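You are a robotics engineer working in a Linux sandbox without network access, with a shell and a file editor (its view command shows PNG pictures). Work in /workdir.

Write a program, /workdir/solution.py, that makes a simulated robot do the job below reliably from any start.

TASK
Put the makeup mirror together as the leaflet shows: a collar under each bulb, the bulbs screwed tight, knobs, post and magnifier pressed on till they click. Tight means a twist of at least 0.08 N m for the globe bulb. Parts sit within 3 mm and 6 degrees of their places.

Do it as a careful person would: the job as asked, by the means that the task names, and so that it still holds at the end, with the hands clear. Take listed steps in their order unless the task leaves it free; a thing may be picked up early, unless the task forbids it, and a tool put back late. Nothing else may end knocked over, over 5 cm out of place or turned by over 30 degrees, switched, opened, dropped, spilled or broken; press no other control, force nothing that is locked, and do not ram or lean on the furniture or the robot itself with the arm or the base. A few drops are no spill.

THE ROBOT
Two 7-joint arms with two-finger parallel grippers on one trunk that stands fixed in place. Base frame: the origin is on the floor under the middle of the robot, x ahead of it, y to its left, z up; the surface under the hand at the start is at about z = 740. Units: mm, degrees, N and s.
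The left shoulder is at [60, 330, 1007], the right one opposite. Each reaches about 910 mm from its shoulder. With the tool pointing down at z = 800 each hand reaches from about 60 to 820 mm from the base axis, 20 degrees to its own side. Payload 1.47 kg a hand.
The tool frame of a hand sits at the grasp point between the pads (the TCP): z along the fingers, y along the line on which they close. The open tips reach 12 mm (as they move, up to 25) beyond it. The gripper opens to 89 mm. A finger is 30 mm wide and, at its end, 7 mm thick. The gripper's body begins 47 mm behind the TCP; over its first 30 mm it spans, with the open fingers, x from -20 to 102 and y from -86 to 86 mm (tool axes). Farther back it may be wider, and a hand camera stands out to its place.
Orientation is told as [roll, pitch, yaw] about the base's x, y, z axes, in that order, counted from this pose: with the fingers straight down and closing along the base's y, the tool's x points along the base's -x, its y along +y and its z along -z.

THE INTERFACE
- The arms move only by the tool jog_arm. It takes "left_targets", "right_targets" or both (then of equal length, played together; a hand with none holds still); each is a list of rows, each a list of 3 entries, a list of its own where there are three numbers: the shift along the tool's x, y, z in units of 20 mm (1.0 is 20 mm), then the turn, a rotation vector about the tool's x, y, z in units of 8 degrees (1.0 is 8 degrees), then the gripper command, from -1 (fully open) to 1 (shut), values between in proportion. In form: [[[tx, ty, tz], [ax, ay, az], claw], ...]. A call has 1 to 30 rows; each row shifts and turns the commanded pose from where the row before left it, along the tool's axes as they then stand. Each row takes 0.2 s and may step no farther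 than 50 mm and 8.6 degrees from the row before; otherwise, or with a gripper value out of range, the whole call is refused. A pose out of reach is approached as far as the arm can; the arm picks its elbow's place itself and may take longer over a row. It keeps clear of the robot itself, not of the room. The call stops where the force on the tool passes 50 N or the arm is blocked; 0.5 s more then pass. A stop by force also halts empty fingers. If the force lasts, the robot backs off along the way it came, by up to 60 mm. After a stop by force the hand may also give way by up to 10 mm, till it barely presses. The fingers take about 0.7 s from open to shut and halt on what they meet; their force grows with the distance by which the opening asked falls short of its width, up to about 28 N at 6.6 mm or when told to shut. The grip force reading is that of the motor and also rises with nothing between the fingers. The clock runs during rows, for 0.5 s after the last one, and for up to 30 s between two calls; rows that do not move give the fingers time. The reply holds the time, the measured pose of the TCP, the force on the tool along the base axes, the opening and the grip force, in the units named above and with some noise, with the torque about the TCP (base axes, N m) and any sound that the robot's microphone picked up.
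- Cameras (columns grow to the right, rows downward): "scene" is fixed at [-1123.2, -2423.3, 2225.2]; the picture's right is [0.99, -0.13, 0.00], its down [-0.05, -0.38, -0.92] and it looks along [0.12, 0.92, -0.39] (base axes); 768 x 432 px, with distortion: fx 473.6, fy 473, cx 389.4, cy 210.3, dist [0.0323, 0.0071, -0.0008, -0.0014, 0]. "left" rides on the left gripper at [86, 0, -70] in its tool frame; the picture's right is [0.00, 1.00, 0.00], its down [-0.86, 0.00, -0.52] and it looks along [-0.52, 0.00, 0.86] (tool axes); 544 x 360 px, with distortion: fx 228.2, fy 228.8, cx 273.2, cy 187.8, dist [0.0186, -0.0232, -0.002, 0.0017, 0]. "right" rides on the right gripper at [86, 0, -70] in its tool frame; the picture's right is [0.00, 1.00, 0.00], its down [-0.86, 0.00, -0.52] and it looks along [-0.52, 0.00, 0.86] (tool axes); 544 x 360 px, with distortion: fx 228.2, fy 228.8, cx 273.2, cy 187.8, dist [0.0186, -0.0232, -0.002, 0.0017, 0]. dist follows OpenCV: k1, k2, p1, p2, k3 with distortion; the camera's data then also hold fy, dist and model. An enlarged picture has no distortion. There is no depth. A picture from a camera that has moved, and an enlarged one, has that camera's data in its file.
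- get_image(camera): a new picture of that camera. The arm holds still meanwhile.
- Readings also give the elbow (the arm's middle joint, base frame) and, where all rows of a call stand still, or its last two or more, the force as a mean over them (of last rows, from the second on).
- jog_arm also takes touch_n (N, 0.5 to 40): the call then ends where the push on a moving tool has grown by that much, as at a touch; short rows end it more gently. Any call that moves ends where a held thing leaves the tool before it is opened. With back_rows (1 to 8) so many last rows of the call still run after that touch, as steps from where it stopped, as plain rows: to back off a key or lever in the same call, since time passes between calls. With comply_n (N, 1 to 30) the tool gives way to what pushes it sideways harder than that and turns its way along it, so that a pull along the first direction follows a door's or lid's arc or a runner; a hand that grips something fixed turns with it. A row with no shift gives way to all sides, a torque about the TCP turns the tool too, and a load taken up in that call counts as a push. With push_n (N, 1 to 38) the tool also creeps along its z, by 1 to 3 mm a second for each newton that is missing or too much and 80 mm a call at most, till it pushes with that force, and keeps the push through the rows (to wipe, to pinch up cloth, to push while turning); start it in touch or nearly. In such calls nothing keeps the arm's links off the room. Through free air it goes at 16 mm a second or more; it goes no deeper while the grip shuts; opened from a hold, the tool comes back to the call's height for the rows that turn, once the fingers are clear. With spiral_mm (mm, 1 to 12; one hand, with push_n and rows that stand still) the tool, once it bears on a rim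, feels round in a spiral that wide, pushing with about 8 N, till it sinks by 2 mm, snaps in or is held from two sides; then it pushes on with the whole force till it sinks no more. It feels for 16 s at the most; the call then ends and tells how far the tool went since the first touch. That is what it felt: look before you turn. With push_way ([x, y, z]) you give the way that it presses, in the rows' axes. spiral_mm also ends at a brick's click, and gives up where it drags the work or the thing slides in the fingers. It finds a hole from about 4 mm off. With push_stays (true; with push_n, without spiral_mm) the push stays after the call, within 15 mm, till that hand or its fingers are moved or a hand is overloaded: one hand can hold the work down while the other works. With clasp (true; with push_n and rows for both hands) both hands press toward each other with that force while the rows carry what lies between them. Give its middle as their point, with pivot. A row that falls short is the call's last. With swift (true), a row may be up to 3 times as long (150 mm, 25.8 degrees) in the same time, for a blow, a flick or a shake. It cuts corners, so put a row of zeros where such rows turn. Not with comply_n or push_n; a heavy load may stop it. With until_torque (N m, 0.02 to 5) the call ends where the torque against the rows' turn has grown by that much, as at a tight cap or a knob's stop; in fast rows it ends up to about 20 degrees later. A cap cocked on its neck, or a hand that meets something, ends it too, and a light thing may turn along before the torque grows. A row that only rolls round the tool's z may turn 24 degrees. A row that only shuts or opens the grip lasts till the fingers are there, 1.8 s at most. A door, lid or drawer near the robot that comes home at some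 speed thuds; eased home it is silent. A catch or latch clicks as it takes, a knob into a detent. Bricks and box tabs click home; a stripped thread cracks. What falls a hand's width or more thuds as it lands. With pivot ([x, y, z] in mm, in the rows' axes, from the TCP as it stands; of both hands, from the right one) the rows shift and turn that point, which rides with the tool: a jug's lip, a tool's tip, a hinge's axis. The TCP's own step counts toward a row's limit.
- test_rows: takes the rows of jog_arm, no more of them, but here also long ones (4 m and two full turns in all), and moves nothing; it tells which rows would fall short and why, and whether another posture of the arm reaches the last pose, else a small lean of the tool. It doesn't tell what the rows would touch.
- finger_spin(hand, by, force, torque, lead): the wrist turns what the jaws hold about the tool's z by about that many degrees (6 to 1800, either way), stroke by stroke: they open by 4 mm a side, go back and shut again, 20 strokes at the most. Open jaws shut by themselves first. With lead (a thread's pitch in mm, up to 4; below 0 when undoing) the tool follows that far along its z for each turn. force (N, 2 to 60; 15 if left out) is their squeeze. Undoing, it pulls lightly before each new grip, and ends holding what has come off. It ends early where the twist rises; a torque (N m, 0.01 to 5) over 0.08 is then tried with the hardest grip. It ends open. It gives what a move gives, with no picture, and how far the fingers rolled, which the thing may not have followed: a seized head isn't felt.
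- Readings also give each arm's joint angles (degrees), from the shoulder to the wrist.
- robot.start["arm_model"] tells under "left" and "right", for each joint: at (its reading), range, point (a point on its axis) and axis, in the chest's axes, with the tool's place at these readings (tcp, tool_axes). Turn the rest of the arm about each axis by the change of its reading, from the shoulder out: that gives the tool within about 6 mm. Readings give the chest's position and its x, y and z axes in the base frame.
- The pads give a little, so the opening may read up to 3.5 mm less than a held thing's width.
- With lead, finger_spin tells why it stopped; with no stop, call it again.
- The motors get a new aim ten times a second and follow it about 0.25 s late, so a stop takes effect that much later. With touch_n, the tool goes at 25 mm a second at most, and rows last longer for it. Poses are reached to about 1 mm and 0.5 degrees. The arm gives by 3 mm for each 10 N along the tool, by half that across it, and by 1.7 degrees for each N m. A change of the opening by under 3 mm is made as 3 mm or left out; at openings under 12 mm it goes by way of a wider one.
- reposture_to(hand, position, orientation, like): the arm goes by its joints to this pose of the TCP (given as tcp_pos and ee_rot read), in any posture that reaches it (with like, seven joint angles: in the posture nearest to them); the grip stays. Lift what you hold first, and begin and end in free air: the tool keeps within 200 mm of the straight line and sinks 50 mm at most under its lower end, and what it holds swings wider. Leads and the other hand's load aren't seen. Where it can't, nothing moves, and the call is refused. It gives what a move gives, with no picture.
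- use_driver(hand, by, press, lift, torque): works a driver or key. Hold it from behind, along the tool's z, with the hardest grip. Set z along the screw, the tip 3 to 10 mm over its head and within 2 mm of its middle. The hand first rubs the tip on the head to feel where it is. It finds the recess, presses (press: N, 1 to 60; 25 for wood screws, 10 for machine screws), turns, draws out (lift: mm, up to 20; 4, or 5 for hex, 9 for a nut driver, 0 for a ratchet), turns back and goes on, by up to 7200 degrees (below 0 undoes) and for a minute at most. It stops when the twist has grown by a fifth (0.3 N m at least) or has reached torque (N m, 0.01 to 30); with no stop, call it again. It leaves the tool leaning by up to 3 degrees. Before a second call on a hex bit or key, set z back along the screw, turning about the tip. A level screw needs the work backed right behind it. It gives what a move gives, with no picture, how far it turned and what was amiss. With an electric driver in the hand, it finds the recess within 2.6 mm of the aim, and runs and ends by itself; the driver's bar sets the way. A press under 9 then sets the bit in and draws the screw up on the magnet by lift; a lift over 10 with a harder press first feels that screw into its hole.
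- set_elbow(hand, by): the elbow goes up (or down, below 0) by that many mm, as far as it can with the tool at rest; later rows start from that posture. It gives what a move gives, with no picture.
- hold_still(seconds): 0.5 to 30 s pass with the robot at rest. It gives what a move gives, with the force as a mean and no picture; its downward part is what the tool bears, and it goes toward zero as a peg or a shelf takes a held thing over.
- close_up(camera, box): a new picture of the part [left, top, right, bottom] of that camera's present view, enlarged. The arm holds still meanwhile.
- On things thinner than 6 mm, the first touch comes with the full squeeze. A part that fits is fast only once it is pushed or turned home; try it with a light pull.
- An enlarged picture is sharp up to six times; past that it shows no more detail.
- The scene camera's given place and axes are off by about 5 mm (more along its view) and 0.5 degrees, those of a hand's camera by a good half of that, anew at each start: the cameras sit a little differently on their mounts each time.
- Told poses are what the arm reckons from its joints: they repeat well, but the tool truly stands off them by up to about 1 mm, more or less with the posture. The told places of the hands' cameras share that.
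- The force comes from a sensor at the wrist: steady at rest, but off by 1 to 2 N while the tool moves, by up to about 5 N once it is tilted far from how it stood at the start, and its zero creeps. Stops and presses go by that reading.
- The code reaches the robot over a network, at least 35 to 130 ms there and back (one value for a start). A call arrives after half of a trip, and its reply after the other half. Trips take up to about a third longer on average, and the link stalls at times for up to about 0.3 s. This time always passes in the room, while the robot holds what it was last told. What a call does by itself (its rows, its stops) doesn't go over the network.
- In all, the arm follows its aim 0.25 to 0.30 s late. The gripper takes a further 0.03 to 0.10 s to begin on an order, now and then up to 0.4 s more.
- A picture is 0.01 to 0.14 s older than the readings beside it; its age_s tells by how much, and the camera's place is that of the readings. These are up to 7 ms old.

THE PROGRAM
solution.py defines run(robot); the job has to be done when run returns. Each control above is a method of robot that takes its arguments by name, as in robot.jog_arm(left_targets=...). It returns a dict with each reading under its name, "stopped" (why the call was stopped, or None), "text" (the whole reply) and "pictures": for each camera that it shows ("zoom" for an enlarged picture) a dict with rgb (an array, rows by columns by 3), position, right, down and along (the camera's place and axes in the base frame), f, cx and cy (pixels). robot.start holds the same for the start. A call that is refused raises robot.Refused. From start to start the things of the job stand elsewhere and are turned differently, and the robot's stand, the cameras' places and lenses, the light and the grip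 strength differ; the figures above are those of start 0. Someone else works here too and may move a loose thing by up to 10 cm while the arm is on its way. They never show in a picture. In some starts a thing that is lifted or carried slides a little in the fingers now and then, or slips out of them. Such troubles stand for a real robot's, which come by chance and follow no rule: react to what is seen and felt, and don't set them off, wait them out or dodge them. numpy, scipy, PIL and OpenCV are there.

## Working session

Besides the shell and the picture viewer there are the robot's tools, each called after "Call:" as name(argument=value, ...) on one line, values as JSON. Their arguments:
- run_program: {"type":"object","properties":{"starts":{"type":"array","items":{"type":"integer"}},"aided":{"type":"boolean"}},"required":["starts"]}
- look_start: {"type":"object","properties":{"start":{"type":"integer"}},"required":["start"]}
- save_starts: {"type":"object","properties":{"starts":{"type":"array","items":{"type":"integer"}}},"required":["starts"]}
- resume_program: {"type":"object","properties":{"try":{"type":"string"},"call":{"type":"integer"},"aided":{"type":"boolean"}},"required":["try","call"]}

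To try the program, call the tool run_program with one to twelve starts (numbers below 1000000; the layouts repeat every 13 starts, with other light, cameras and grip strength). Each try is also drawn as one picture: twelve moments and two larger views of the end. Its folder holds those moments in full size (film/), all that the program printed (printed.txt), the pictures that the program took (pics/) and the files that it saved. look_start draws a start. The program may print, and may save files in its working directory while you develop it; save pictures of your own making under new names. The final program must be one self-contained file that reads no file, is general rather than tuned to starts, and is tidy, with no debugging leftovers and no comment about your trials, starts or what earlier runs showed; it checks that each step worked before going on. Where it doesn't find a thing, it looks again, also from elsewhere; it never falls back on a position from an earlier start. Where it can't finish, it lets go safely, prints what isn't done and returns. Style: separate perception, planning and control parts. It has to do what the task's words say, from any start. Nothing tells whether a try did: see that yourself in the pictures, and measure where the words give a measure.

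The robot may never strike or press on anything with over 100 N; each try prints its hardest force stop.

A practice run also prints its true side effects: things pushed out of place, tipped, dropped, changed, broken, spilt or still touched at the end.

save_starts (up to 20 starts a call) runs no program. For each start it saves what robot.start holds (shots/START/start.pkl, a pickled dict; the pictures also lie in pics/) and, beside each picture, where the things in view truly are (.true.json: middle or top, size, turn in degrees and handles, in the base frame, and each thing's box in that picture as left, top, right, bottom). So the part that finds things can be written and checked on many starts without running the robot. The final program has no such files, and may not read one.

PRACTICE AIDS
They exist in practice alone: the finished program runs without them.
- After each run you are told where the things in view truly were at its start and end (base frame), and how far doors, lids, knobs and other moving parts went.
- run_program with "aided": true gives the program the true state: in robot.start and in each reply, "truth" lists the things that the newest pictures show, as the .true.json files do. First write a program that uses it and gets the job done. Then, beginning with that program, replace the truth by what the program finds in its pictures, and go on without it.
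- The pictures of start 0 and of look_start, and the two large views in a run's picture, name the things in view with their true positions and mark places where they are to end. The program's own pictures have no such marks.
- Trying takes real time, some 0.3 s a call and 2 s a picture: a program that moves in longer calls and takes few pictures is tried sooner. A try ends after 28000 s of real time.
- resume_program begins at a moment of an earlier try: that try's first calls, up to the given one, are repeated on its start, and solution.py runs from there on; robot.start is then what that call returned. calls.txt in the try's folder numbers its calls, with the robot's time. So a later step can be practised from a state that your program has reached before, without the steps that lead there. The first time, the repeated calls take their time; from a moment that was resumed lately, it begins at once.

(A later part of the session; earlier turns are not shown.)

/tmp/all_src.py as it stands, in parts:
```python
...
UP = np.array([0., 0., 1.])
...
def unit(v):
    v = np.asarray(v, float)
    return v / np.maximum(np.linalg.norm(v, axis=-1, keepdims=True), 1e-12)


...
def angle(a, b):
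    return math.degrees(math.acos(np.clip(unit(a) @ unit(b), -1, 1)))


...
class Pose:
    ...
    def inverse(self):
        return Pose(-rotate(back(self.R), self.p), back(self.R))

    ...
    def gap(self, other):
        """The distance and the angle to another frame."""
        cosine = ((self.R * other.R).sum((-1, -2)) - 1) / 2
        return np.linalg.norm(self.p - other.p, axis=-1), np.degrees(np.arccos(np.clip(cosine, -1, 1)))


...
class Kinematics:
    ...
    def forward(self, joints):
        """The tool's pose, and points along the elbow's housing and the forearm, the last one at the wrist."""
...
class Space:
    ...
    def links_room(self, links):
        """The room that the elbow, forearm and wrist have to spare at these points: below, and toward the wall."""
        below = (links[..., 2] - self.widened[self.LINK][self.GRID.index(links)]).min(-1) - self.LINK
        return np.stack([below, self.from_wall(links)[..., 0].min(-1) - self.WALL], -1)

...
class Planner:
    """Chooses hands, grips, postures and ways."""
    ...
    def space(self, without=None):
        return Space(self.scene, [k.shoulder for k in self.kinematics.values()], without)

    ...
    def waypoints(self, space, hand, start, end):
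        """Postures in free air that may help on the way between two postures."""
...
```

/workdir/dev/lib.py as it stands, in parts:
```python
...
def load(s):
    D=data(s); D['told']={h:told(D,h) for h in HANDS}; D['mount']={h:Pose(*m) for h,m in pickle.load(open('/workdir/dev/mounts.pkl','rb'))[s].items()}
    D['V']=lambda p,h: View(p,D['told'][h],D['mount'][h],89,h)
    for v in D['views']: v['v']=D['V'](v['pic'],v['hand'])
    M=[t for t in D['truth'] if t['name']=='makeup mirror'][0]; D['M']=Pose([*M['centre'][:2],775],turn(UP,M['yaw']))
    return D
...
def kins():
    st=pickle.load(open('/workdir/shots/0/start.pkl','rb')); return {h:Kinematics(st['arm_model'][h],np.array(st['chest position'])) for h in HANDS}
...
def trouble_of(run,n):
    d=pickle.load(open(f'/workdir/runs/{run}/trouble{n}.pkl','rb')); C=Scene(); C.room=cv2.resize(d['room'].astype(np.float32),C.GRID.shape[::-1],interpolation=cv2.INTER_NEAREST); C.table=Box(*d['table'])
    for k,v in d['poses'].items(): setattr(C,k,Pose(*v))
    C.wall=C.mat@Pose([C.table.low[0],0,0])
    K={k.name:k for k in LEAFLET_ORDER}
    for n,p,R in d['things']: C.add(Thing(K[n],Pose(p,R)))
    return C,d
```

```bash
cd /workdir; cat > /tmp/w3.py <<'E'
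exec(open('/workdir/dev/lib.py').read())
M=pickle.load(open('/workdir/runs/016_start57/moves.pkl','rb')); K=kins()['left']
rows=[]
for tag,ok,A,B,dt in M:
    t,L=K.forward(np.linspace(A,B,40)); up=t.R[0].T@UP
    stray=np.linalg.norm(t.p-np.linspace(t.p[0],t.p[-1],40),axis=1).max(); dip=t.p[[0,-1],2].min()-t.p[:,2].min()
    from scipy.spatial.transform import Slerp
    R=Rotation.from_matrix(t.R); S=Slerp([0,1],R[[0,-1]])(np.linspace(0,1,40)); dev=np.degrees((R*S.inv()).magnitude()).max(); tot=np.degrees((R[0].inv()*R[-1]).magnitude()); path=np.degrees((R[:-1].inv()*R[1:]).magnitude()).sum()
    tl=[angle(r@up,UP) for r in t.R]
    rows.append((tag[0] not in 'Ee',np.abs(A-B).max(),ok,dt,stray,dip,dev,tot,path,max(tl),tl[-1],np.linalg.norm(np.diff(t.p,axis=0),axis=1).sum(),np.abs(A-B).argmax(),tag))
for r in sorted(rows):
    print('%d dq %3.0f ok %d dt %.1f | stray %3.0f dip %2.0f dev %3.0f tot %3.0f path %3.0f tilt %3.0f %3.0f len %3.0f j%d %s'%r)
E
python3 /tmp/w3.py
```

```text
0 dq  48 ok 1 dt 1.9 | stray  10 dip  3 dev   3 tot  44 path  44 tilt  19  19 len 186 j6 empty
0 dq  49 ok 1 dt 1.8 | stray  28 dip  0 dev   5 tot  96 path  96 tilt  44  44 len 215 j6 empty
0 dq  54 ok 1 dt 1.9 | stray  17 dip  0 dev  10 tot  65 path  69 tilt  47  47 len  90 j6 E-home
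0 dq  56 ok 1 dt 1.8 | stray  18 dip  0 dev  11 tot  65 path  69 tilt  47  47 len  91 j6 E-toB
0 dq  59 ok 1 dt 2.3 | stray  70 dip  0 dev   8 tot  12 path  22 tilt  11   6 len 280 j2 empty
0 dq  64 ok 1 dt 2.0 | stray  38 dip  0 dev  13 tot  67 path  73 tilt  60  60 len 249 j5 E-toB
0 dq  65 ok 1 dt 2.0 | stray  37 dip  0 dev  12 tot  67 path  73 tilt  60  60 len 249 j5 E-home
0 dq  72 ok 1 dt 2.4 | stray  79 dip  0 dev   5 tot 105 path 105 tilt  18  18 len 225 j1 empty
0 dq  75 ok 1 dt 2.3 | stray  65 dip  0 dev  11 tot 100 path 103 tilt  57  57 len 227 j4 E-AB
0 dq  77 ok 1 dt 2.4 | stray  66 dip  0 dev  11 tot 100 path 102 tilt  57  57 len 229 j4 E-toA
0 dq  84 ok 1 dt 2.5 | stray  51 dip  0 dev  12 tot  64 path  68 tilt  60  60 len 111 j6 empty
0 dq  97 ok 1 dt 2.8 | stray  11 dip  0 dev   3 tot  70 path  70 tilt  32  32 len 173 j6 empty
0 dq 105 ok 1 dt 2.9 | stray 106 dip  0 dev  25 tot  93 path 108 tilt  63  60 len 313 j0 E-toA
0 dq 106 ok 1 dt 2.9 | stray 104 dip  0 dev  25 tot  93 path 108 tilt  60  60 len 312 j0 E-AB
0 dq 120 ok 1 dt 3.3 | stray   2 dip  0 dev   5 tot 116 path 117 tilt  10  10 len 113 j6 empty
0 dq 138 ok 1 dt 3.6 | stray  77 dip 32 dev  41 tot 132 path 165 tilt  46  13 len 329 j2 empty
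0 dq 152 ok 1 dt 3.9 | stray  31 dip  0 dev   3 tot 141 path 141 tilt  45  45 len 215 j6 empty
0 dq 176 ok 1 dt 4.4 | stray 103 dip  0 dev  16 tot 153 path 156 tilt  25  14 len 268 j6 empty
0 dq 192 ok 1 dt 4.7 | stray   8 dip  1 dev  17 tot 170 path 174 tilt  27  27 len 118 j6 empty
0 dq 194 ok 1 dt 4.6 | stray  16 dip 14 dev 176 tot 133 path 227 tilt  31  30 len 176 j6 empty
0 dq 218 ok 1 dt 5.1 | stray  51 dip  0 dev 178 tot 168 path 210 tilt  45  45 len 105 j6 empty
0 dq 223 ok 1 dt 5.3 | stray  57 dip  0 dev 178 tot  65 path 305 tilt  38  18 len 133 j6 empty
0 dq 254 ok 1 dt 5.9 | stray  16 dip  5 dev 176 tot 107 path 257 tilt  28  28 len 125 j6 empty
1 dq   4 ok 1 dt 0.9 | stray   0 dip  0 dev   0 tot   4 path   4 tilt   1   1 len   0 j6 L-home
1 dq   4 ok 1 dt 0.9 | stray   0 dip  0 dev   0 tot   4 path   4 tilt   1   1 len   1 j6 L-home
1 dq   4 ok 1 dt 0.9 | stray   0 dip  0 dev   0 tot   4 path   4 tilt   1   1 len   1 j6 L-home
1 dq   4 ok 1 dt 0.9 | stray   0 dip  0 dev   0 tot   4 path   4 tilt   0   0 len   1 j0 L-home
1 dq   6 ok 1 dt 0.9 | stray   0 dip  0 dev   0 tot   4 path   4 tilt   1   1 len   1 j0 L-home
1 dq   7 ok 1 dt 0.9 | stray   0 dip  0 dev   0 tot   4 path   4 tilt   1   1 len   1 j0 L-home
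1 dq  10 ok 1 dt 1.0 | stray   1 dip  0 dev   0 tot  13 path  13 tilt   8   8 len  28 j4 L-toA-4
1 dq  11 ok 1 dt 1.1 | stray   1 dip  0 dev   0 tot  13 path  13 tilt   5   5 len  44 j4 L-toA-4
1 dq  11 ok 1 dt 1.0 | stray   1 dip  0 dev   0 tot  13 path  13 tilt   6   6 len  40 j4 L-toA-4
1 dq  15 ok 1 dt 1.1 | stray   2 dip  0 dev   0 tot  13 path  13 tilt   7   7 len  35 j4 L-toA-4
1 dq  16 ok 1 dt 1.1 | stray   4 dip  0 dev   1 tot  25 path  25 tilt  18  18 len  43 j4 L-AB-4
1 dq  17 ok 1 dt 1.2 | stray   1 dip  0 dev   0 tot   8 path   8 tilt   8   8 len  19 j6 step8
1 dq  17 ok 1 dt 1.2 | stray   1 dip  0 dev   0 tot   8 path   8 tilt   7   7 len  13 j6 step8
1 dq  18 ok 1 dt 1.3 | stray   1 dip  0 dev   0 tot   8 path   8 tilt   8   8 len   9 j6 step8
1 dq  18 ok 1 dt 1.2 | stray   4 dip  0 dev   1 tot  26 path  26 tilt  15  15 len  63 j4 L-AB-4
1 dq  18 ok 1 dt 1.2 | stray   1 dip  0 dev   0 tot   9 path   9 tilt   8   8 len  26 j6 step8
1 dq  18 ok 1 dt 1.2 | stray   1 dip  0 dev   0 tot  11 path  11 tilt   9   9 len  44 j6 step8
1 dq  18 ok 1 dt 1.3 | stray   4 dip  0 dev   1 tot  26 path  26 tilt  11  11 len  82 j4 L-AB-4
1 dq  19 ok 1 dt 1.1 | stray   1 dip  0 dev   0 tot   8 path   8 tilt   8   8 len  11 j6 step8
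1 dq  19 ok 1 dt 1.1 | stray   1 dip  0 dev   0 tot   9 path   9 tilt   8   8 len  32 j6 step8
1 dq  19 ok 1 dt 1.2 | stray   1 dip  0 dev   0 tot  10 path  10 tilt   8   8 len  39 j6 step8
1 dq  22 ok 1 dt 1.3 | stray   5 dip  0 dev   1 tot  25 path  25 tilt  20  20 len  37 j4 L-AB-4
1 dq  26 ok 1 dt 1.5 | stray  13 dip  1 dev   1 tot  37 path  37 tilt  37  37 len 200 j4 load
1 dq  37 ok 0 dt 0.0 | stray  17 dip  0 dev   3 tot  52 path  52 tilt  25  25 len 145 j4 L-AB-2
1 dq  38 ok 1 dt 1.6 | stray  17 dip  0 dev   3 tot  50 path  50 tilt  38  38 len  80 j4 L-toA-2
1 dq  41 ok 1 dt 1.7 | stray  16 dip  0 dev   6 tot  48 path  49 tilt  43  43 len 112 j4 load
1 dq  41 ok 0 dt 0.0 | stray  19 dip  0 dev   3 tot  52 path  52 tilt  24  24 len 148 j4 L-toA-2
1 dq  44 ok 1 dt 1.8 | stray  11 dip  0 dev   2 tot  34 path  34 tilt  33  33 len  57 j3 load
1 dq  47 ok 1 dt 1.9 | stray  54 dip  0 dev   6 tot  42 path  42 tilt  34  34 len 171 j5 load
1 dq  48 ok 1 dt 1.8 | stray   5 dip  0 dev   2 tot  29 path  29 tilt  26  26 len  47 j6 step4
1 dq  48 ok 1 dt 1.9 | stray   1 dip  0 dev   2 tot  43 path  43 tilt  20  20 len  55 j6 load
1 dq  48 ok 1 dt 1.9 | stray  23 dip  4 dev   2 tot  34 path  34 tilt  24  24 len 177 j2 load
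1 dq  48 ok 1 dt 1.9 | stray   5 dip  0 dev   2 tot  32 path  32 tilt  26  26 len  81 j6 step4
1 dq  50 ok 1 dt 1.8 | stray  21 dip  8 dev   5 tot  55 path  56 tilt  28  28 len  46 j6 load
1 dq  50 ok 1 dt 2.2 | stray  55 dip  0 dev  10 tot  33 path  39 tilt  31  31 len 207 j5 load
1 dq  50 ok 1 dt 1.8 | stray   5 dip  0 dev   1 tot  31 path  31 tilt  25  25 len  41 j6 step4
1 dq  53 ok 1 dt 2.4 | stray  35 dip  0 dev   6 tot  56 path  58 tilt  52  52 len  78 j0 L-toA-2
1 dq  53 ok 1 dt 2.3 | stray  34 dip  0 dev   6 tot  56 path  57 tilt  52  52 len  75 j0 L-AB-2
1 dq  53 ok 1 dt 2.0 | stray  34 dip  0 dev   3 tot  24 path  25 tilt  23  23 len 166 j2 load
1 dq  53 ok 1 dt 3.1 | stray  26 dip  0 dev   6 tot  49 path  51 tilt  34  34 len 235 j0 L-AB-2
1 dq  54 ok 1 dt 2.1 | stray  17 dip  0 dev  10 tot  65 path  69 tilt  47  47 len  89 j6 L-home-1
1 dq  55 ok 1 dt 3.0 | stray  29 dip  0 dev   6 tot  49 path  51 tilt  34  34 len 237 j0 L-toA-2
1 dq  56 ok 1 dt 2.1 | stray  18 dip  0 dev  11 tot  65 path  70 tilt  47  47 len  91 j6 L-toB-1
1 dq  57 ok 1 dt 1.9 | stray  26 dip  0 dev   6 tot  35 path  38 tilt  31  31 len 191 j4 load
1 dq  58 ok 1 dt 1.7 | stray   8 dip  0 dev   2 tot  29 path  29 tilt  26  26 len  31 j6 step4
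1 dq  61 ok 1 dt 2.3 | stray   6 dip  0 dev   2 tot  35 path  35 tilt  25  25 len  43 j6 step4
1 dq  63 ok 1 dt 2.2 | stray   6 dip  0 dev   1 tot  34 path  34 tilt  30  30 len  28 j6 step4
1 dq  64 ok 1 dt 2.2 | stray   9 dip  0 dev   2 tot  78 path  78 tilt  15  15 len 121 j6 load
1 dq  65 ok 1 dt 2.5 | stray  37 dip  0 dev  13 tot  67 path  73 tilt  60  60 len 248 j5 L-toB-1
1 dq  65 ok 1 dt 2.3 | stray  37 dip  0 dev  12 tot  67 path  72 tilt  60  60 len 248 j5 L-home-1
1 dq  68 ok 1 dt 2.5 | stray 138 dip  0 dev  11 tot  54 path  59 tilt  47  47 len 326 j1 load
1 dq  69 ok 1 dt 2.3 | stray  48 dip  0 dev   5 tot  34 path  35 tilt  32  32 len 178 j2 load
1 dq  69 ok 1 dt 2.6 | stray 125 dip  0 dev  18 tot  36 path  52 tilt  34  34 len 310 j1 load
1 dq  71 ok 1 dt 2.5 | stray  70 dip  0 dev  11 tot  78 path  82 tilt  21  21 len 264 j6 load
1 dq  72 ok 1 dt 2.5 | stray  28 dip  0 dev   8 tot 108 path 108 tilt  50  50 len 152 j4 load
1 dq  73 ok 0 dt 0.0 | stray  63 dip  0 dev  10 tot 100 path 102 tilt  57  57 len 225 j4 L-AB-1
1 dq  75 ok 1 dt 2.3 | stray   7 dip  0 dev   3 tot  81 path  82 tilt  34  34 len  72 j6 step4
1 dq  76 ok 1 dt 2.5 | stray  24 dip  0 dev   6 tot  80 path  81 tilt  36  36 len 142 j6 step2
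1 dq  76 ok 0 dt 0.0 | stray  65 dip  0 dev  11 tot 100 path 102 tilt  57  57 len 227 j4 L-toA-1
1 dq  76 ok 1 dt 2.4 | stray  37 dip  0 dev   8 tot  71 path  73 tilt  19  19 len 150 j6 step2
1 dq  77 ok 1 dt 2.4 | stray  51 dip 19 dev   2 tot  47 path  47 tilt  34  34 len 235 j2 load
1 dq  77 ok 1 dt 2.4 | stray  11 dip  0 dev   3 tot  85 path  85 tilt  52  52 len  76 j6 step4
1 dq  78 ok 1 dt 2.3 | stray   8 dip  0 dev   2 tot  88 path  88 tilt  62  62 len 114 j6 step4
1 dq  78 ok 1 dt 2.6 | stray   9 dip  0 dev   4 tot  77 path  78 tilt  12  12 len 115 j6 step4
1 dq  78 ok 1 dt 3.0 | stray  56 dip  0 dev  11 tot 117 path 119 tilt  52  52 len 217 j4 load
1 dq  80 ok 1 dt 2.5 | stray 126 dip  0 dev   9 tot  57 path  59 tilt  25  25 len 343 j6 load
1 dq  80 ok 1 dt 2.8 | stray  32 dip 24 dev  14 tot  72 path  78 tilt  36  35 len  86 j6 load
1 dq  80 ok 1 dt 2.4 | stray  36 dip  0 dev   4 tot  72 path  73 tilt  22  22 len 103 j6 load
1 dq  81 ok 0 dt 0.0 | stray  19 dip  0 dev   3 tot  32 path  33 tilt  30  30 len  67 j6 step4
1 dq  81 ok 1 dt 2.9 | stray  59 dip  2 dev  18 tot  97 path 103 tilt  28  22 len 157 j2 load
1 dq  85 ok 1 dt 2.6 | stray  95 dip  0 dev  11 tot  32 path  38 tilt  32  32 len 236 j0 load
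1 dq  93 ok 1 dt 3.0 | stray  76 dip 18 dev  15 tot  79 path  84 tilt  70  70 len 227 j5 load
1 dq  93 ok 1 dt 2.6 | stray  90 dip  0 dev   9 tot  52 path  55 tilt  36  36 len 202 j5 load
1 dq  95 ok 1 dt 2.9 | stray  85 dip  0 dev  10 tot  81 path  83 tilt  57  57 len 220 j0 load
1 dq  97 ok 0 dt 0.0 | stray  20 dip  0 dev   6 tot  59 path  61 tilt  49  49 len 129 j6 step2
1 dq 102 ok 1 dt 2.8 | stray  57 dip  0 dev   8 tot 110 path 111 tilt  18  15 len 262 j6 load
1 dq 103 ok 1 dt 3.0 | stray  59 dip  0 dev  13 tot  89 path  91 tilt  21  18 len 134 j6 load
1 dq 103 ok 1 dt 3.1 | stray  62 dip 34 dev  22 tot  69 path  85 tilt  57  56 len 174 j6 load
1 dq 104 ok 1 dt 2.9 | stray   8 dip  0 dev   1 tot 114 path 114 tilt  13  13 len 147 j6 load
1 dq 104 ok 1 dt 3.0 | stray   6 dip  0 dev   6 tot 107 path 107 tilt  31  31 len  45 j6 step2
1 dq 105 ok 0 dt 0.0 | stray 107 dip  0 dev  25 tot  94 path 109 tilt  63  61 len 315 j0 L-toA-1
1 dq 106 ok 1 dt 3.1 | stray  45 dip  0 dev   9 tot  80 path  83 tilt  46  46 len 183 j0 load
1 dq 106 ok 0 dt 0.0 | stray 105 dip  0 dev  25 tot  93 path 108 tilt  61  61 len 313 j0 L-AB-1
1 dq 107 ok 1 dt 2.8 | stray  10 dip  0 dev   4 tot 104 path 105 tilt  57  57 len  32 j6 step2
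1 dq 110 ok 1 dt 3.0 | stray  90 dip  0 dev  14 tot  77 path  78 tilt  13  13 len 278 j6 load
1 dq 111 ok 1 dt 3.1 | stray  46 dip 17 dev  18 tot  64 path  78 tilt  17   3 len 229 j2 load
1 dq 112 ok 1 dt 3.1 | stray  46 dip  0 dev   4 tot 155 path 155 tilt  40  40 len 258 j6 load
1 dq 113 ok 1 dt 3.1 | stray  31 dip  0 dev  13 tot 153 path 155 tilt  37  37 len 193 j6 load
1 dq 119 ok 1 dt 3.3 | stray 104 dip  0 dev  21 tot 155 path 157 tilt  25  24 len 272 j6 load
1 dq 122 ok 0 dt 0.0 | stray  20 dip  0 dev   5 tot  68 path  69 tilt  53  53 len  70 j6 step2
1 dq 128 ok 1 dt 3.9 | stray 117 dip  0 dev  14 tot 148 path 151 tilt  17  11 len 339 j6 load
1 dq 130 ok 1 dt 4.0 | stray 104 dip 31 dev  39 tot  73 path 123 tilt  30  20 len 322 j0 load
1 dq 136 ok 1 dt 3.6 | stray 150 dip  0 dev  17 tot  35 path  49 tilt  33  33 len 384 j0 load
1 dq 136 ok 1 dt 3.6 | stray  92 dip  0 dev  31 tot 109 path 127 tilt  48  41 len 215 j6 load
1 dq 140 ok 1 dt 3.6 | stray  15 dip  0 dev  11 tot 122 path 124 tilt  21  18 len 127 j6 step2
1 dq 140 ok 1 dt 3.5 | stray   4 dip  3 dev   8 tot 150 path 151 tilt  37  37 len  11 j6 step2
1 dq 140 ok 1 dt 3.8 | stray   4 dip  0 dev   8 tot 152 path 153 tilt  71  71 len  27 j6 step2
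1 dq 141 ok 1 dt 3.7 | stray  56 dip 19 dev  16 tot  92 path 100 tilt  24  24 len 225 j2 load
1 dq 142 ok 1 dt 3.5 | stray   8 dip  0 dev  14 tot 128 path 131 tilt  60  60 len  86 j6 step2
1 dq 142 ok 1 dt 3.7 | stray  31 dip  0 dev   7 tot 101 path 102 tilt  22  21 len 142 j6 load
1 dq 144 ok 1 dt 3.7 | stray  99 dip  0 dev 176 tot 170 path 192 tilt  16  16 len 244 j6 load
1 dq 144 ok 1 dt 3.7 | stray  26 dip  6 dev   3 tot 163 path 163 tilt  16  16 len 255 j6 load
1 dq 151 ok 1 dt 4.4 | stray  82 dip  0 dev  25 tot 159 path 168 tilt  34  34 len 215 j6 load
1 dq 152 ok 1 dt 4.5 | stray  23 dip 10 dev 179 tot 144 path 219 tilt  63  54 len 179 j6 load
1 dq 153 ok 0 dt 0.0 | stray 124 dip  0 dev  22 tot 146 path 155 tilt  37  22 len 292 j6 load
1 dq 155 ok 0 dt 0.0 | stray  38 dip  0 dev  16 tot 156 path 159 tilt  33  33 len 189 j6 step2
1 dq 158 ok 1 dt 4.0 | stray  24 dip 22 dev  18 tot 160 path 164 tilt  41  41 len  71 j6 load
1 dq 161 ok 1 dt 4.2 | stray 140 dip  0 dev 176 tot 175 path 186 tilt  28  26 len 315 j6 load
1 dq 161 ok 1 dt 4.0 | stray  25 dip  0 dev  16 tot 161 path 163 tilt  53  51 len  85 j6 load
1 dq 165 ok 1 dt 4.7 | stray 129 dip 31 dev  19 tot 168 path 173 tilt  31  31 len 347 j2 load
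1 dq 168 ok 1 dt 4.1 | stray  22 dip  0 dev 176 tot 177 path 184 tilt  24  21 len  73 j6 load
1 dq 176 ok 1 dt 4.4 | stray   9 dip  0 dev  14 tot 178 path 180 tilt  53  53 len 184 j6 load
1 dq 176 ok 1 dt 4.3 | stray  20 dip  2 dev 176 tot 169 path 191 tilt  48  48 len  86 j6 load
1 dq 180 ok 1 dt 4.4 | stray  65 dip 33 dev  15 tot 157 path 160 tilt  41  33 len 151 j6 load
1 dq 183 ok 1 dt 4.4 | stray  12 dip 10 dev   7 tot 180 path 180 tilt  47  47 len  81 j6 load
1 dq 183 ok 1 dt 4.7 | stray  60 dip  5 dev  31 tot 128 path 144 tilt  33  26 len 195 j6 load
1 dq 184 ok 1 dt 4.5 | stray  81 dip  0 dev  36 tot 156 path 174 tilt  38  38 len 189 j6 load
1 dq 192 ok 1 dt 4.6 | stray  23 dip  0 dev   8 tot 158 path 159 tilt  24  24 len 246 j6 load
1 dq 193 ok 0 dt 0.0 | stray  75 dip  0 dev  20 tot 112 path 121 tilt  71  71 len 196 j6 load
1 dq 205 ok 1 dt 4.9 | stray  24 dip  1 dev   8 tot 147 path 148 tilt  37  37 len 184 j6 load
1 dq 209 ok 0 dt 0.0 | stray  34 dip  0 dev 177 tot 154 path 212 tilt  48  48 len  80 j6 load
1 dq 223 ok 1 dt 5.3 | stray 141 dip  0 dev 175 tot 177 path 192 tilt  27  15 len 303 j6 load
1 dq 225 ok 1 dt 5.3 | stray  47 dip  0 dev 177 tot 111 path 249 tilt  45  39 len 110 j6 load
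1 dq 243 ok 0 dt 0.0 | stray  93 dip  0 dev  18 tot 130 path 138 tilt  80  79 len 249 j6 load
1 dq 248 ok 1 dt 5.7 | stray  24 dip  6 dev 176 tot 156 path 207 tilt  27  14 len 164 j6 load
1 dq 256 ok 1 dt 5.8 | stray  27 dip 14 dev 178 tot 132 path 229 tilt  25  21 len 227 j6 load
1 dq 280 ok 0 dt 0.0 | stray  40 dip  0 dev 179 tot 131 path 255 tilt  47  47 len 213 j6 load
1 dq 280 ok 0 dt 0.0 | stray  16 dip  3 dev 177 tot  71 path 304 tilt  73  56 len  38 j6 load
1 dq 310 ok 0 dt 0.0 | stray 150 dip  0 dev 176 tot  57 path 333 tilt  52  49 len 378 j6 load
```

```bash
cd /workdir; cat > /tmp/w2.py <<'E'
exec(open('/workdir/dev/lib.py').read())
C,d=trouble_of('018_start68',1); P=Planner(C,kins()); K=P.kinematics['left']
a=np.array([23.,31,-31,109,67,40,-96]); b=d['move'][3]; S=d['joints']['left']
W=np.array([ 26.77, -11.74,  -0.6 , 125.63,  -0.13,  66.12, -16.  ]); tg=K.forward(b)[0]
for k in np.linspace(.8,1.6,9):
    X=W+k*(S-W); t=K.forward(X)[0]; print(round(k,1),X.round(),t.p.round(),np.round(t.gap(tg)),t.axis)
print(tg.p,tg.axis)
for w in P.waypoints(P.space(),'left',a,b): print(w.round(),K.forward(w)[0].p.round(), P.space().links_room(K.forward(w)[1]))
E
python3 /tmp/w2.py
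```

```text
0.8 [-25.  32.  52. 119.   3.  33.  82.] [529.  52. 832.] [87. 88.] [-0.05 -0.45 -0.89]
0.9 [-32.  37.  58. 118.   3.  29.  94.] [550.  42. 848.] [64. 72.] [-0.   -0.56 -0.83]
1.0 [-38.  43.  65. 117.   4.  25. 106.] [576.  40. 876.] [36. 57.] [ 0.07 -0.67 -0.74]
1.1 [-45.  48.  71. 116.   4.  21. 118.] [608.  49. 915.] [40. 43.] [ 0.17 -0.76 -0.63]
1.2 [-51.  54.  78. 116.   4.  16. 130.] [642.  72. 963.] [94. 35.] [ 0.28 -0.82 -0.51]
1.3 [-58.  59.  84. 115.   5.  12. 143.] [ 675.  113. 1020.] [166.  37.] [ 0.41 -0.84 -0.36]
1.4 [-64.  64.  91. 114.   5.   8. 155.] [ 702.  174. 1082.] [251.  48.] [ 0.55 -0.81 -0.2 ]
1.5 [-71.  70.  98. 113.   5.   4. 167.] [ 719.  254. 1145.] [347.  64.] [ 0.68 -0.74 -0.04]
1.6 [-77.  75. 104. 112.   6.  -0. 179.] [ 719.  351. 1207.] [451.  82.] [ 0.78 -0.61  0.12]
[601.34  65.04 878.97] [ 0.75 -0.44 -0.5 ]
[ 26.  25. -35. 109.  58.  44. -88.] [672. 328. 892.] [243.78  79.31]
[ 36.   9. -44. 118.  46.  43. -80.] [622. 328. 952.] [207.71  64.88]
[ 13. -14. -20. 129.  26.  47. -64.] [ 542.  328. 1032.] [217.77  20.36]
[ 84.   7. -88. 106.   8.  74. -48.] [ 542.  328. 1032.] [214.77  77.97]
[ 27. -12.  -1. 126.  -0.  66. -16.] [430. 148. 990.] [224.51  45.32]
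[-13.  21.  42. 138.   8. -34. 160.] [601.  65. 939.] [181.7   54.62]
[115. -14. -83. 147.  19. -27. 152.] [556.  87. 999.] [197.3   17.78]
[ 38. -29.  -6. 156.  27.  -8. 152.] [ 485.  122. 1079.] [167.43 -11.17]
[-68. -21.  80.  99.  21.  85. 160.] [ 485.  122. 1079.] [196.99 156.83]
[-15. -15.  37. 125.  10.  67. 168.] [430. 148. 990.] [217.73  88.1 ]
[ 18.  24.  -8. 124.  37.   7.  32.] [637. 265. 813.] [148.    87.13]
[ 13.   7.  -5. 136.  18.  11.  48.] [587. 271. 873.] [203.25  58.45]
[  6. -18.  -0. 148.   8.  24.  56.] [508. 280. 953.] [171.21  38.62]
[ 24.  -3. -17. 122.  -1.  60.  64.] [508. 280. 953.] [221.25  43.61]
[ 10. -12.  15. 126.   4.  66.  80.] [430. 148. 990.] [223.06  60.48]
[  2.  -8.  23. 117.   4.  71.  24.] [ 450.  132. 1020.] [222.86  69.92]
[ -4. -36.  18. 139.  11.  76.   8.] [ 350.  231. 1020.] [189.85  70.04]
```

```bash
cd /workdir; cat dev/src/12_hand.py; grep -n "plan\|take\|took" runs/016_start57/log.txt | head; cat > /tmp/w3.py <<'E'
exec(open('/workdir/dev/lib.py').read())
M=pickle.load(open('/workdir/runs/016_start57/moves.pkl','rb')); K=kins()['left']
rows=[]
for tag,ok,A,B,dt in M:
    if tag[0] in 'Ee': continue
    t,L=K.forward(np.linspace(A,B,9)); dq=np.abs(A-B).max()
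    loc=np.array([t[i].inverse()(t.p[0]) for i in range(9)])
    ex=dt-(0.8+dq/50)
    rows.append((ok,-ex if ok else 0,dq,' '.join('(%.0f %.0f %.0f)'%tuple(l) for l in loc[[2,4,6,8]]),'%s %s'%(A.round().astype(int),B.round().astype(int))))
for r in sorted(rows)[:45]: print('%d %.1f dq %3.0f %s %s'%r)
E
python3 /tmp/w3.py
```

```text
OPEN = 89.
HAND_BODY = [Box([-22, -52, -80], [26, 52, -46]), Box([-38, -52, -155], [38, 52, -80]),
             Box([-56, -19, -122], [-30, 19, -78]), Box([-42, -42, -280], [42, 42, -155]),
             Box([38, -12, -132], [95, 12, -92]), Box([78, -15, -96], [108, 15, -64])]


def tip_depth(opening):
    """How far the finger tips reach beyond the tool point."""
    return np.interp(opening, [0, 8, 27, 36, 44, 53, 67, 89], [24.4, 25.3, 25.1, 24.6, 23.7, 22.5, 19.7, 12.5])


def finger_boxes(opening):
    """Boxes (tool axes) that cover the tips, the fingers and their links, in pairs."""
    half, tip = opening / 2, tip_depth(opening)
    right = [([-15, half - 0.5, tip - 43], [16, half + 8, tip + 0.5]),
             ([-11, half, tip - 60], [12, half + 14, tip - 9]),
             ([-19, half - 4, tip - 100], [19, half + 30, tip - 38])]
    return [Box(*np.array(corners) * [1, side, 1]) for corners in right for side in (1, -1)]


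@lru_cache(maxsize=None)
def hand_points(opening):
    """Points that outline the hand: the corners of the tips, the fingers, and the rest."""
    boxes = finger_boxes(opening)
    knuckles = Box([-19, -opening / 2 - 50, -85], [19, opening / 2 + 50, tip_depth(opening) - 62])
    corners = np.vstack([box.skin(100) for box in boxes[:2]])
    fingers = np.vstack([box.skin(4.5, faces=2) for box in boxes[:4]])
    rest = np.vstack([box.skin(17) for box in boxes[4:] + [knuckles] + HAND_BODY])
    return corners, fingers[fingers[:, 2] > tip_depth(opening) - 42], rest


72:[ 333]   take 0.91 0.96 [-0.02 -0.46  0.08] 0.70 [586.27 200.64 794.02]
74:[ 353] took left 39.60
0 0.0 dq  37 (-35 25 6) (-73 36 11) (-108 34 16) (-138 19 25) [ 47  -2 -26 147 -78 -29  48] [ 43 -18 -18 147 -42  -5  64]
0 0.0 dq  41 (21 -13 -14) (43 -34 -29) (63 -63 -46) (79 -99 -68) [ 41 -18 -15 147 -38  -5  61] [ 48  -2 -27 146 -80 -28  49]
0 0.0 dq  73 (-73 36 11) (-138 19 25) (-161 -34 57) (-124 -85 107) [ 47  -2 -26 147 -78 -29  48] [ 40 -33 -10 147  -5  19  80]
0 0.0 dq  76 (-6 -5 -35) (16 -14 -67) (51 -43 -99) (77 -94 -138) [ 38 -33  -9 147  -4  19  79] [ 48  -2 -27 146 -80 -28  49]
0 0.0 dq  81 (-3 1 8) (0 -6 17) (14 -16 25) (42 -24 32) [ 75  -2 -54 134 -36 -13 -38] [  7  -3   2 130 -91 -23  43]
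0 0.0 dq  97 (-41 6 -15) (-67 31 -32) (-73 64 -48) (-61 92 -60) [ -28   -5   30  130 -126  -31  105] [  1  -1  10 130 -80 -10   9]
0 0.0 dq 105 (-17 -13 -0) (26 -7 -16) (117 -23 -51) (213 -58 -122) [ 56 -21 -12 134  -3   7  77] [ -49  -16   69  138 -105  -41   80]
0 0.0 dq 106 (-129 -6 -11) (-212 -82 -27) (-196 -190 -12) (-75 -239 30) [ -49  -16   68  138 -104  -41   79] [ 57 -21 -14 134  -7   7  80]
0 0.0 dq 122 (25 -0 -4) (40 14 -3) (41 30 6) (34 39 20) [ 121    5  -87  129   12    4 -139] [ 45   0 -27 130 -56 -14 -18]
0 0.0 dq 153 (43 32 67) (94 3 98) (103 -42 70) (84 -69 -33) [ 22  11  -4  95  24  80 121] [-58 -37  74 112  35  86 -32]
0 0.0 dq 155 (-10 6 62) (-27 4 111) (-41 -14 144) (-38 -42 164) [ -70  -38   89  100   41   89 -150] [-41 -10  55  98  41  85   5]
0 0.0 dq 193 (-67 31 -32) (-61 92 -60) (-9 116 -73) (32 93 -74) [ -28   -5   30  130 -126  -31  105] [ 31   3  -9 130 -34  11 -88]
0 0.0 dq 209 (-23 -1 14) (-23 33 19) (19 38 15) (28 -8 10) [ 71  29 -48  82  24  76  65] [ 120    6  -86  129   18    5 -144]
0 0.0 dq 243 (40 14 -3) (34 39 20) (50 24 57) (158 81 60) [ 121    5  -87  129   12    4 -139] [ -30   -6   32  131 -125  -32  104]
0 0.0 dq 280 (-70 -3 10) (-42 116 8) (126 104 1) (170 -100 -3) [119  16 -82 120  17  43 160] [  56   50  -69   70   33  134 -120]
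0 0.0 dq 280 (-1 7 -15) (9 2 -25) (2 -9 -27) (-7 -1 -21) [-12  18  21  96  42  80 160] [  13   24   12   78    2   91 -120]
0 0.0 dq 310 (-27 4 111) (-38 -42 164) (9 -77 165) (99 -78 126) [ -70  -38   89  100   41   89 -150] [-11  17  20  96  42  80 160]
1 -1.2 dq  53 (-67 5 -2) (-129 -6 -11) (-180 -36 -21) (-212 -82 -27) [ -49  -16   68  138 -104  -41   79] [  4 -19  27 136 -56 -17  80]
1 -1.1 dq  55 (43 -1 -11) (97 -11 -28) (153 -27 -55) (206 -45 -93) [  5 -18  27 137 -50 -17  74] [ -49  -16   69  138 -105  -41   80]
1 -0.7 dq 152 (43 29 9) (27 95 22) (-63 126 29) (-161 46 28) [ 68  -1 -48 127 -10  26   0] [ -6 -29  20 150  69  51 152]
1 -0.6 dq  78 (42 26 2) (69 -27 20) (31 -110 28) (-53 -170 13) [ -5 -29  20 150  68  51 152] [ 33  21  -9  82 -10  80 104]
1 -0.6 dq 130 (36 -0 -16) (25 -63 71) (7 -75 134) (98 -101 40) [102  22 -77 102  16  71  -6] [-28 -55  51 143  33  58 -96]
1 -0.6 dq 165 (74 -8 109) (43 -11 67) (25 16 -21) (41 -14 13) [-62 -30  86 120  41  41 143] [103  25 -79 102  19  72  -8]
1 -0.6 dq 151 (-25 38 40) (14 79 49) (91 37 20) (77 -96 -42) [  7  48  56  59 -40 103  79] [-51   1  81 124 -48  44 -72]
1 -0.5 dq  53 (-15 -12 3) (-17 -13 -0) (-3 -10 -7) (26 -7 -16) [ 56 -21 -12 134  -3   7  77] [  3 -18  28 136 -54 -17  78]
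1 -0.5 dq 128 (50 29 81) (71 109 120) (-20 186 95) (-175 117 7) [20 31 15 68 -7 82 32] [-42 -29  66 113  38  82 160]
1 -0.5 dq  81 (21 21 14) (4 18 8) (-20 -14 -7) (-30 -81 -10) [-48   0  78 125 -47  43 -73] [ 32  35  -4  68   3 102 -16]
1 -0.4 dq  53 (-31 -8 8) (-44 -19 15) (-39 -24 20) (-20 -17 20) [  4 -19  27 137 -54 -17  78] [ 57 -21 -14 134  -7   7  80]
1 -0.4 dq  69 (-9 -86 31) (-44 -95 52) (-93 -54 41) (-146 -20 -16) [-29 -38  55 136  60  46   1] [20 31 15 67 -7 82 32]
1 -0.4 dq  65 (-23 -49 13) (-22 -112 16) (10 -175 1) (76 -218 -32) [  0  -8  26 116   4  72  24] [ 57 -21 -14 134  -7   7  80]
1 -0.4 dq  50 (-12 -1 34) (-40 -8 50) (-96 -15 44) (-183 -16 10) [ -2  29  55  87 -28  72 119] [-44 -17  66 129  15  22  88]
1 -0.4 dq  80 (6 10 -21) (9 22 -29) (15 32 -24) (18 39 -3) [ 32   3 -11 130 -34  11 -88] [  -5   28   40   87  -15   69 -168]
1 -0.3 dq  93 (28 5 3) (3 33 -3) (-67 43 -25) (-155 2 -56) [106  -8 -63 135  38   6  72] [ 18  14  14  93  -7  99 136]
1 -0.3 dq  68 (1 87 74) (-16 145 101) (-50 134 100) (-75 45 86) [  -6   28   40   88  -15   69 -168] [ -40  -41   84  142   24    9 -144]
1 -0.3 dq  61 (14 -3 -2) (25 -0 -4) (34 6 -4) (40 14 -3) [ 121    5  -87  129   12    4 -139] [ 83   3 -57 130 -22  -5 -78]
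1 -0.3 dq  71 (53 -3 26) (104 -35 33) (140 -77 8) (164 -121 -63) [24 18 -4 88 23 68 39] [-31 -24  59 129  23  66 -32]
1 -0.3 dq  72 (-49 -1 13) (-87 -36 18) (-86 -93 24) (-38 -132 46) [   0   33   56   88  -67   95 -145] [-10 -14  41 120   5  64 -80]
1 -0.2 dq  78 (-4 4 33) (-10 6 62) (-18 7 88) (-27 4 111) [ -70  -38   89  100   41   89 -150] [-55 -24  72  99  41  87 -73]
1 -0.2 dq 183 (4 -51 -9) (-15 -80 -21) (-31 -99 10) (-37 -103 93) [ 14  42  53  68 -40 106  15] [  14  -21    6  139   37   52 -168]
1 -0.2 dq 103 (-12 -12 -38) (-17 -46 -40) (-2 -81 -7) (17 -103 52) [ 34  13 -31 105  42 100 -39] [ -9  30  59  78 -16  99  64]
1 -0.2 dq  54 (-8 14 -19) (-6 25 -41) (1 30 -60) (8 32 -73) [ 38 -33  -9 148  -3  19  78] [  0  -8  26 116   4  71  24]
1 -0.2 dq  65 (-21 53 -31) (-21 103 -73) (-12 142 -119) (1 173 -155) [ 56 -21 -12 134  -4   7  78] [  0  -8  26 116   4  71  24]
1 -0.2 dq  95 (54 -13 29) (94 10 43) (106 30 19) (73 22 -22) [-88 -55  67 114  76 120 -47] [  7 -19  21 127 -15  63 -48]
1 -0.2 dq 140 (-3 3 -8) (-1 7 -15) (5 7 -21) (9 2 -25) [-12  18  21  96  42  80 160] [ 1 21 17 87 22 86 20]
1 -0.2 dq 106 (2 -70 -17) (36 -107 -56) (78 -95 -98) (102 -45 -127) [  0  -9  26 116   4  71  24] [105  -8 -62 134  38   6  72]
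```

```bash
cd /workdir; cat > /tmp/w4.py <<'E'
exec(open('/workdir/dev/lib.py').read())
M=pickle.load(open('/workdir/runs/016_start57/moves.pkl','rb')); K=kins()['left']
D=[]
for tag,ok,A,B,dt in M:
    if tag[0] in 'Ee': continue
    t,L=K.forward(np.linspace(A,B,30)); dq=np.abs(A-B).max(); ex=dt-(0.8+dq/50)
    D.append((0 if not ok else 1 if ex>0.33 else 2,t,L,A,B,ex))
cls=np.array([d[0] for d in D])
def auc(v):
    v=np.array(v); return (v[cls==0][:,None]>v[cls==2]).mean()+.5*(v[cls==0][:,None]==v[cls==2]).mean()
rng=np.random.default_rng(0); res=[]
for _ in range(600):
    u=unit(rng.normal(size=3))
    tl=[np.degrees(np.arccos(np.clip((d[1].R@u)[:,2],-1,1))) for d in D]
    res.append((auc([a.max()-a[[0,-1]].max() for a in tl]),'tiltmax',u))
    res.append((auc([np.abs(a-np.linspace(a[0],a[-1],30)).max() for a in tl]),'tiltlin',u))
    q=u*rng.uniform(0,400); z=[(d[1].R@q+d[1].p)[:,2] for d in D]
    res.append((auc([a[[0,-1]].min()-a.min() for a in z]),'dip',q))
for n in 'tiltmax','tiltlin','dip':
    for r in sorted([r for r in res if r[1]==n],key=lambda r:-r[0])[:3]: print(r)
ups=[d[1].R[:,2,:] for d in D]
def offarc(U):
    n=unit(np.cross(U[0],U[-1])); return np.degrees(np.abs(np.arcsin(U@n))).max()
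print('offarc',auc([offarc(U) for U in ups]),'dq',auc([np.abs(d[3]-d[4]).max() for d in D]))
for j in range(7): print(j,auc([abs(d[3]-d[4])[j] for d in D]))
v=[np.degrees(np.arccos(np.clip(np.maximum(U@U[0],U@U[-1]),-1,1))).max() for U in ups]; print('from nearer end',auc(v))
print(sorted((round(a),int(c)) for a,c in zip(v,cls)))
E
python3 /tmp/w4.py
```

```text
(np.float64(0.8414860681114551), 'tiltmax', array([-0.55, -0.14, -0.82]))
(np.float64(0.8185758513931889), 'tiltmax', array([-0.2 ,  0.39, -0.9 ]))
(np.float64(0.8182662538699691), 'tiltmax', array([-0.47, -0.23, -0.85]))
(np.float64(0.8297213622291022), 'tiltlin', array([-0.28,  0.82, -0.51]))
(np.float64(0.8284829721362229), 'tiltlin', array([-0.26,  0.82, -0.51]))
(np.float64(0.8278637770897833), 'tiltlin', array([-0.43,  0.71, -0.56]))
(np.float64(0.6622291021671827), 'dip', array([-213.61,  252.89, -185.25]))
(np.float64(0.6597523219814242), 'dip', array([-147.48,  233.38, -260.94]))
(np.float64(0.6439628482972136), 'dip', array([-288.99,  213.03,  -71.77]))
offarc 0.7863777089783281 dq 0.7195046439628483
0 0.6569659442724458
1 0.5312693498452012
2 0.6547987616099071
3 0.37956656346749224
4 0.7139318885448916
5 0.6470588235294118
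6 0.6328173374613003
from nearer end 0.804953560371517
[(0, 2), (0, 2), (0, 2), (0, 2), (0, 2), (0, 2), (3, 2), (3, 2), (3, 2), (4, 2), (4, 2), (4, 2), (4, 2), (4, 2), (4, 2), (4, 2), (4, 2), (4, 2), (5, 2), (7, 2), (7, 2), (7, 2), (8, 2), (8, 2), (8, 2), (9, 2), (9, 2), (10, 2), (10, 2), (10, 2), (11, 2), (11, 2), (12, 0), (12, 2), (12, 2), (12, 2), (12, 2), (12, 2), (13, 0), (13, 2), (13, 2), (13, 2), (13, 2), (14, 2), (14, 2), (15, 0), (15, 2), (15, 2), (16, 2), (16, 2), (16, 2), (16, 2), (16, 2), (17, 1), (17, 1), (17, 2), (17, 2), (17, 2), (17, 2), (17, 2), (17, 2), (18, 2), (18, 2), (19, 1), (19, 1), (19, 1), (19, 1), (19, 2), (19, 2), (19, 2), (19, 2), (19, 2), (20, 2), (20, 2), (21, 0), (21, 0), (21, 2), (21, 2), (21, 2), (22, 1), (22, 1), (22, 2), (22, 2), (22, 2), (23, 1), (23, 1), (24, 2), (25, 0), (26, 0), (26, 2), (26, 2), (26, 2), (26, 2), (26, 2), (27, 0), (27, 1), (27, 1), (27, 2), (27, 2), (27, 2), (28, 2), (29, 2), (29, 2), (30, 0), (30, 0), (30, 1), (31, 2), (31, 2), (32, 1), (32, 2), (33, 1), (33, 2), (33, 2), (33, 2), (34, 2), (36, 2), (37, 1), (38, 2), (40, 0), (41, 0), (41, 0), (41, 2), (41, 2), (42, 2), (47, 0), (50, 0), (51, 0), (52, 0), (58, 1)]
```

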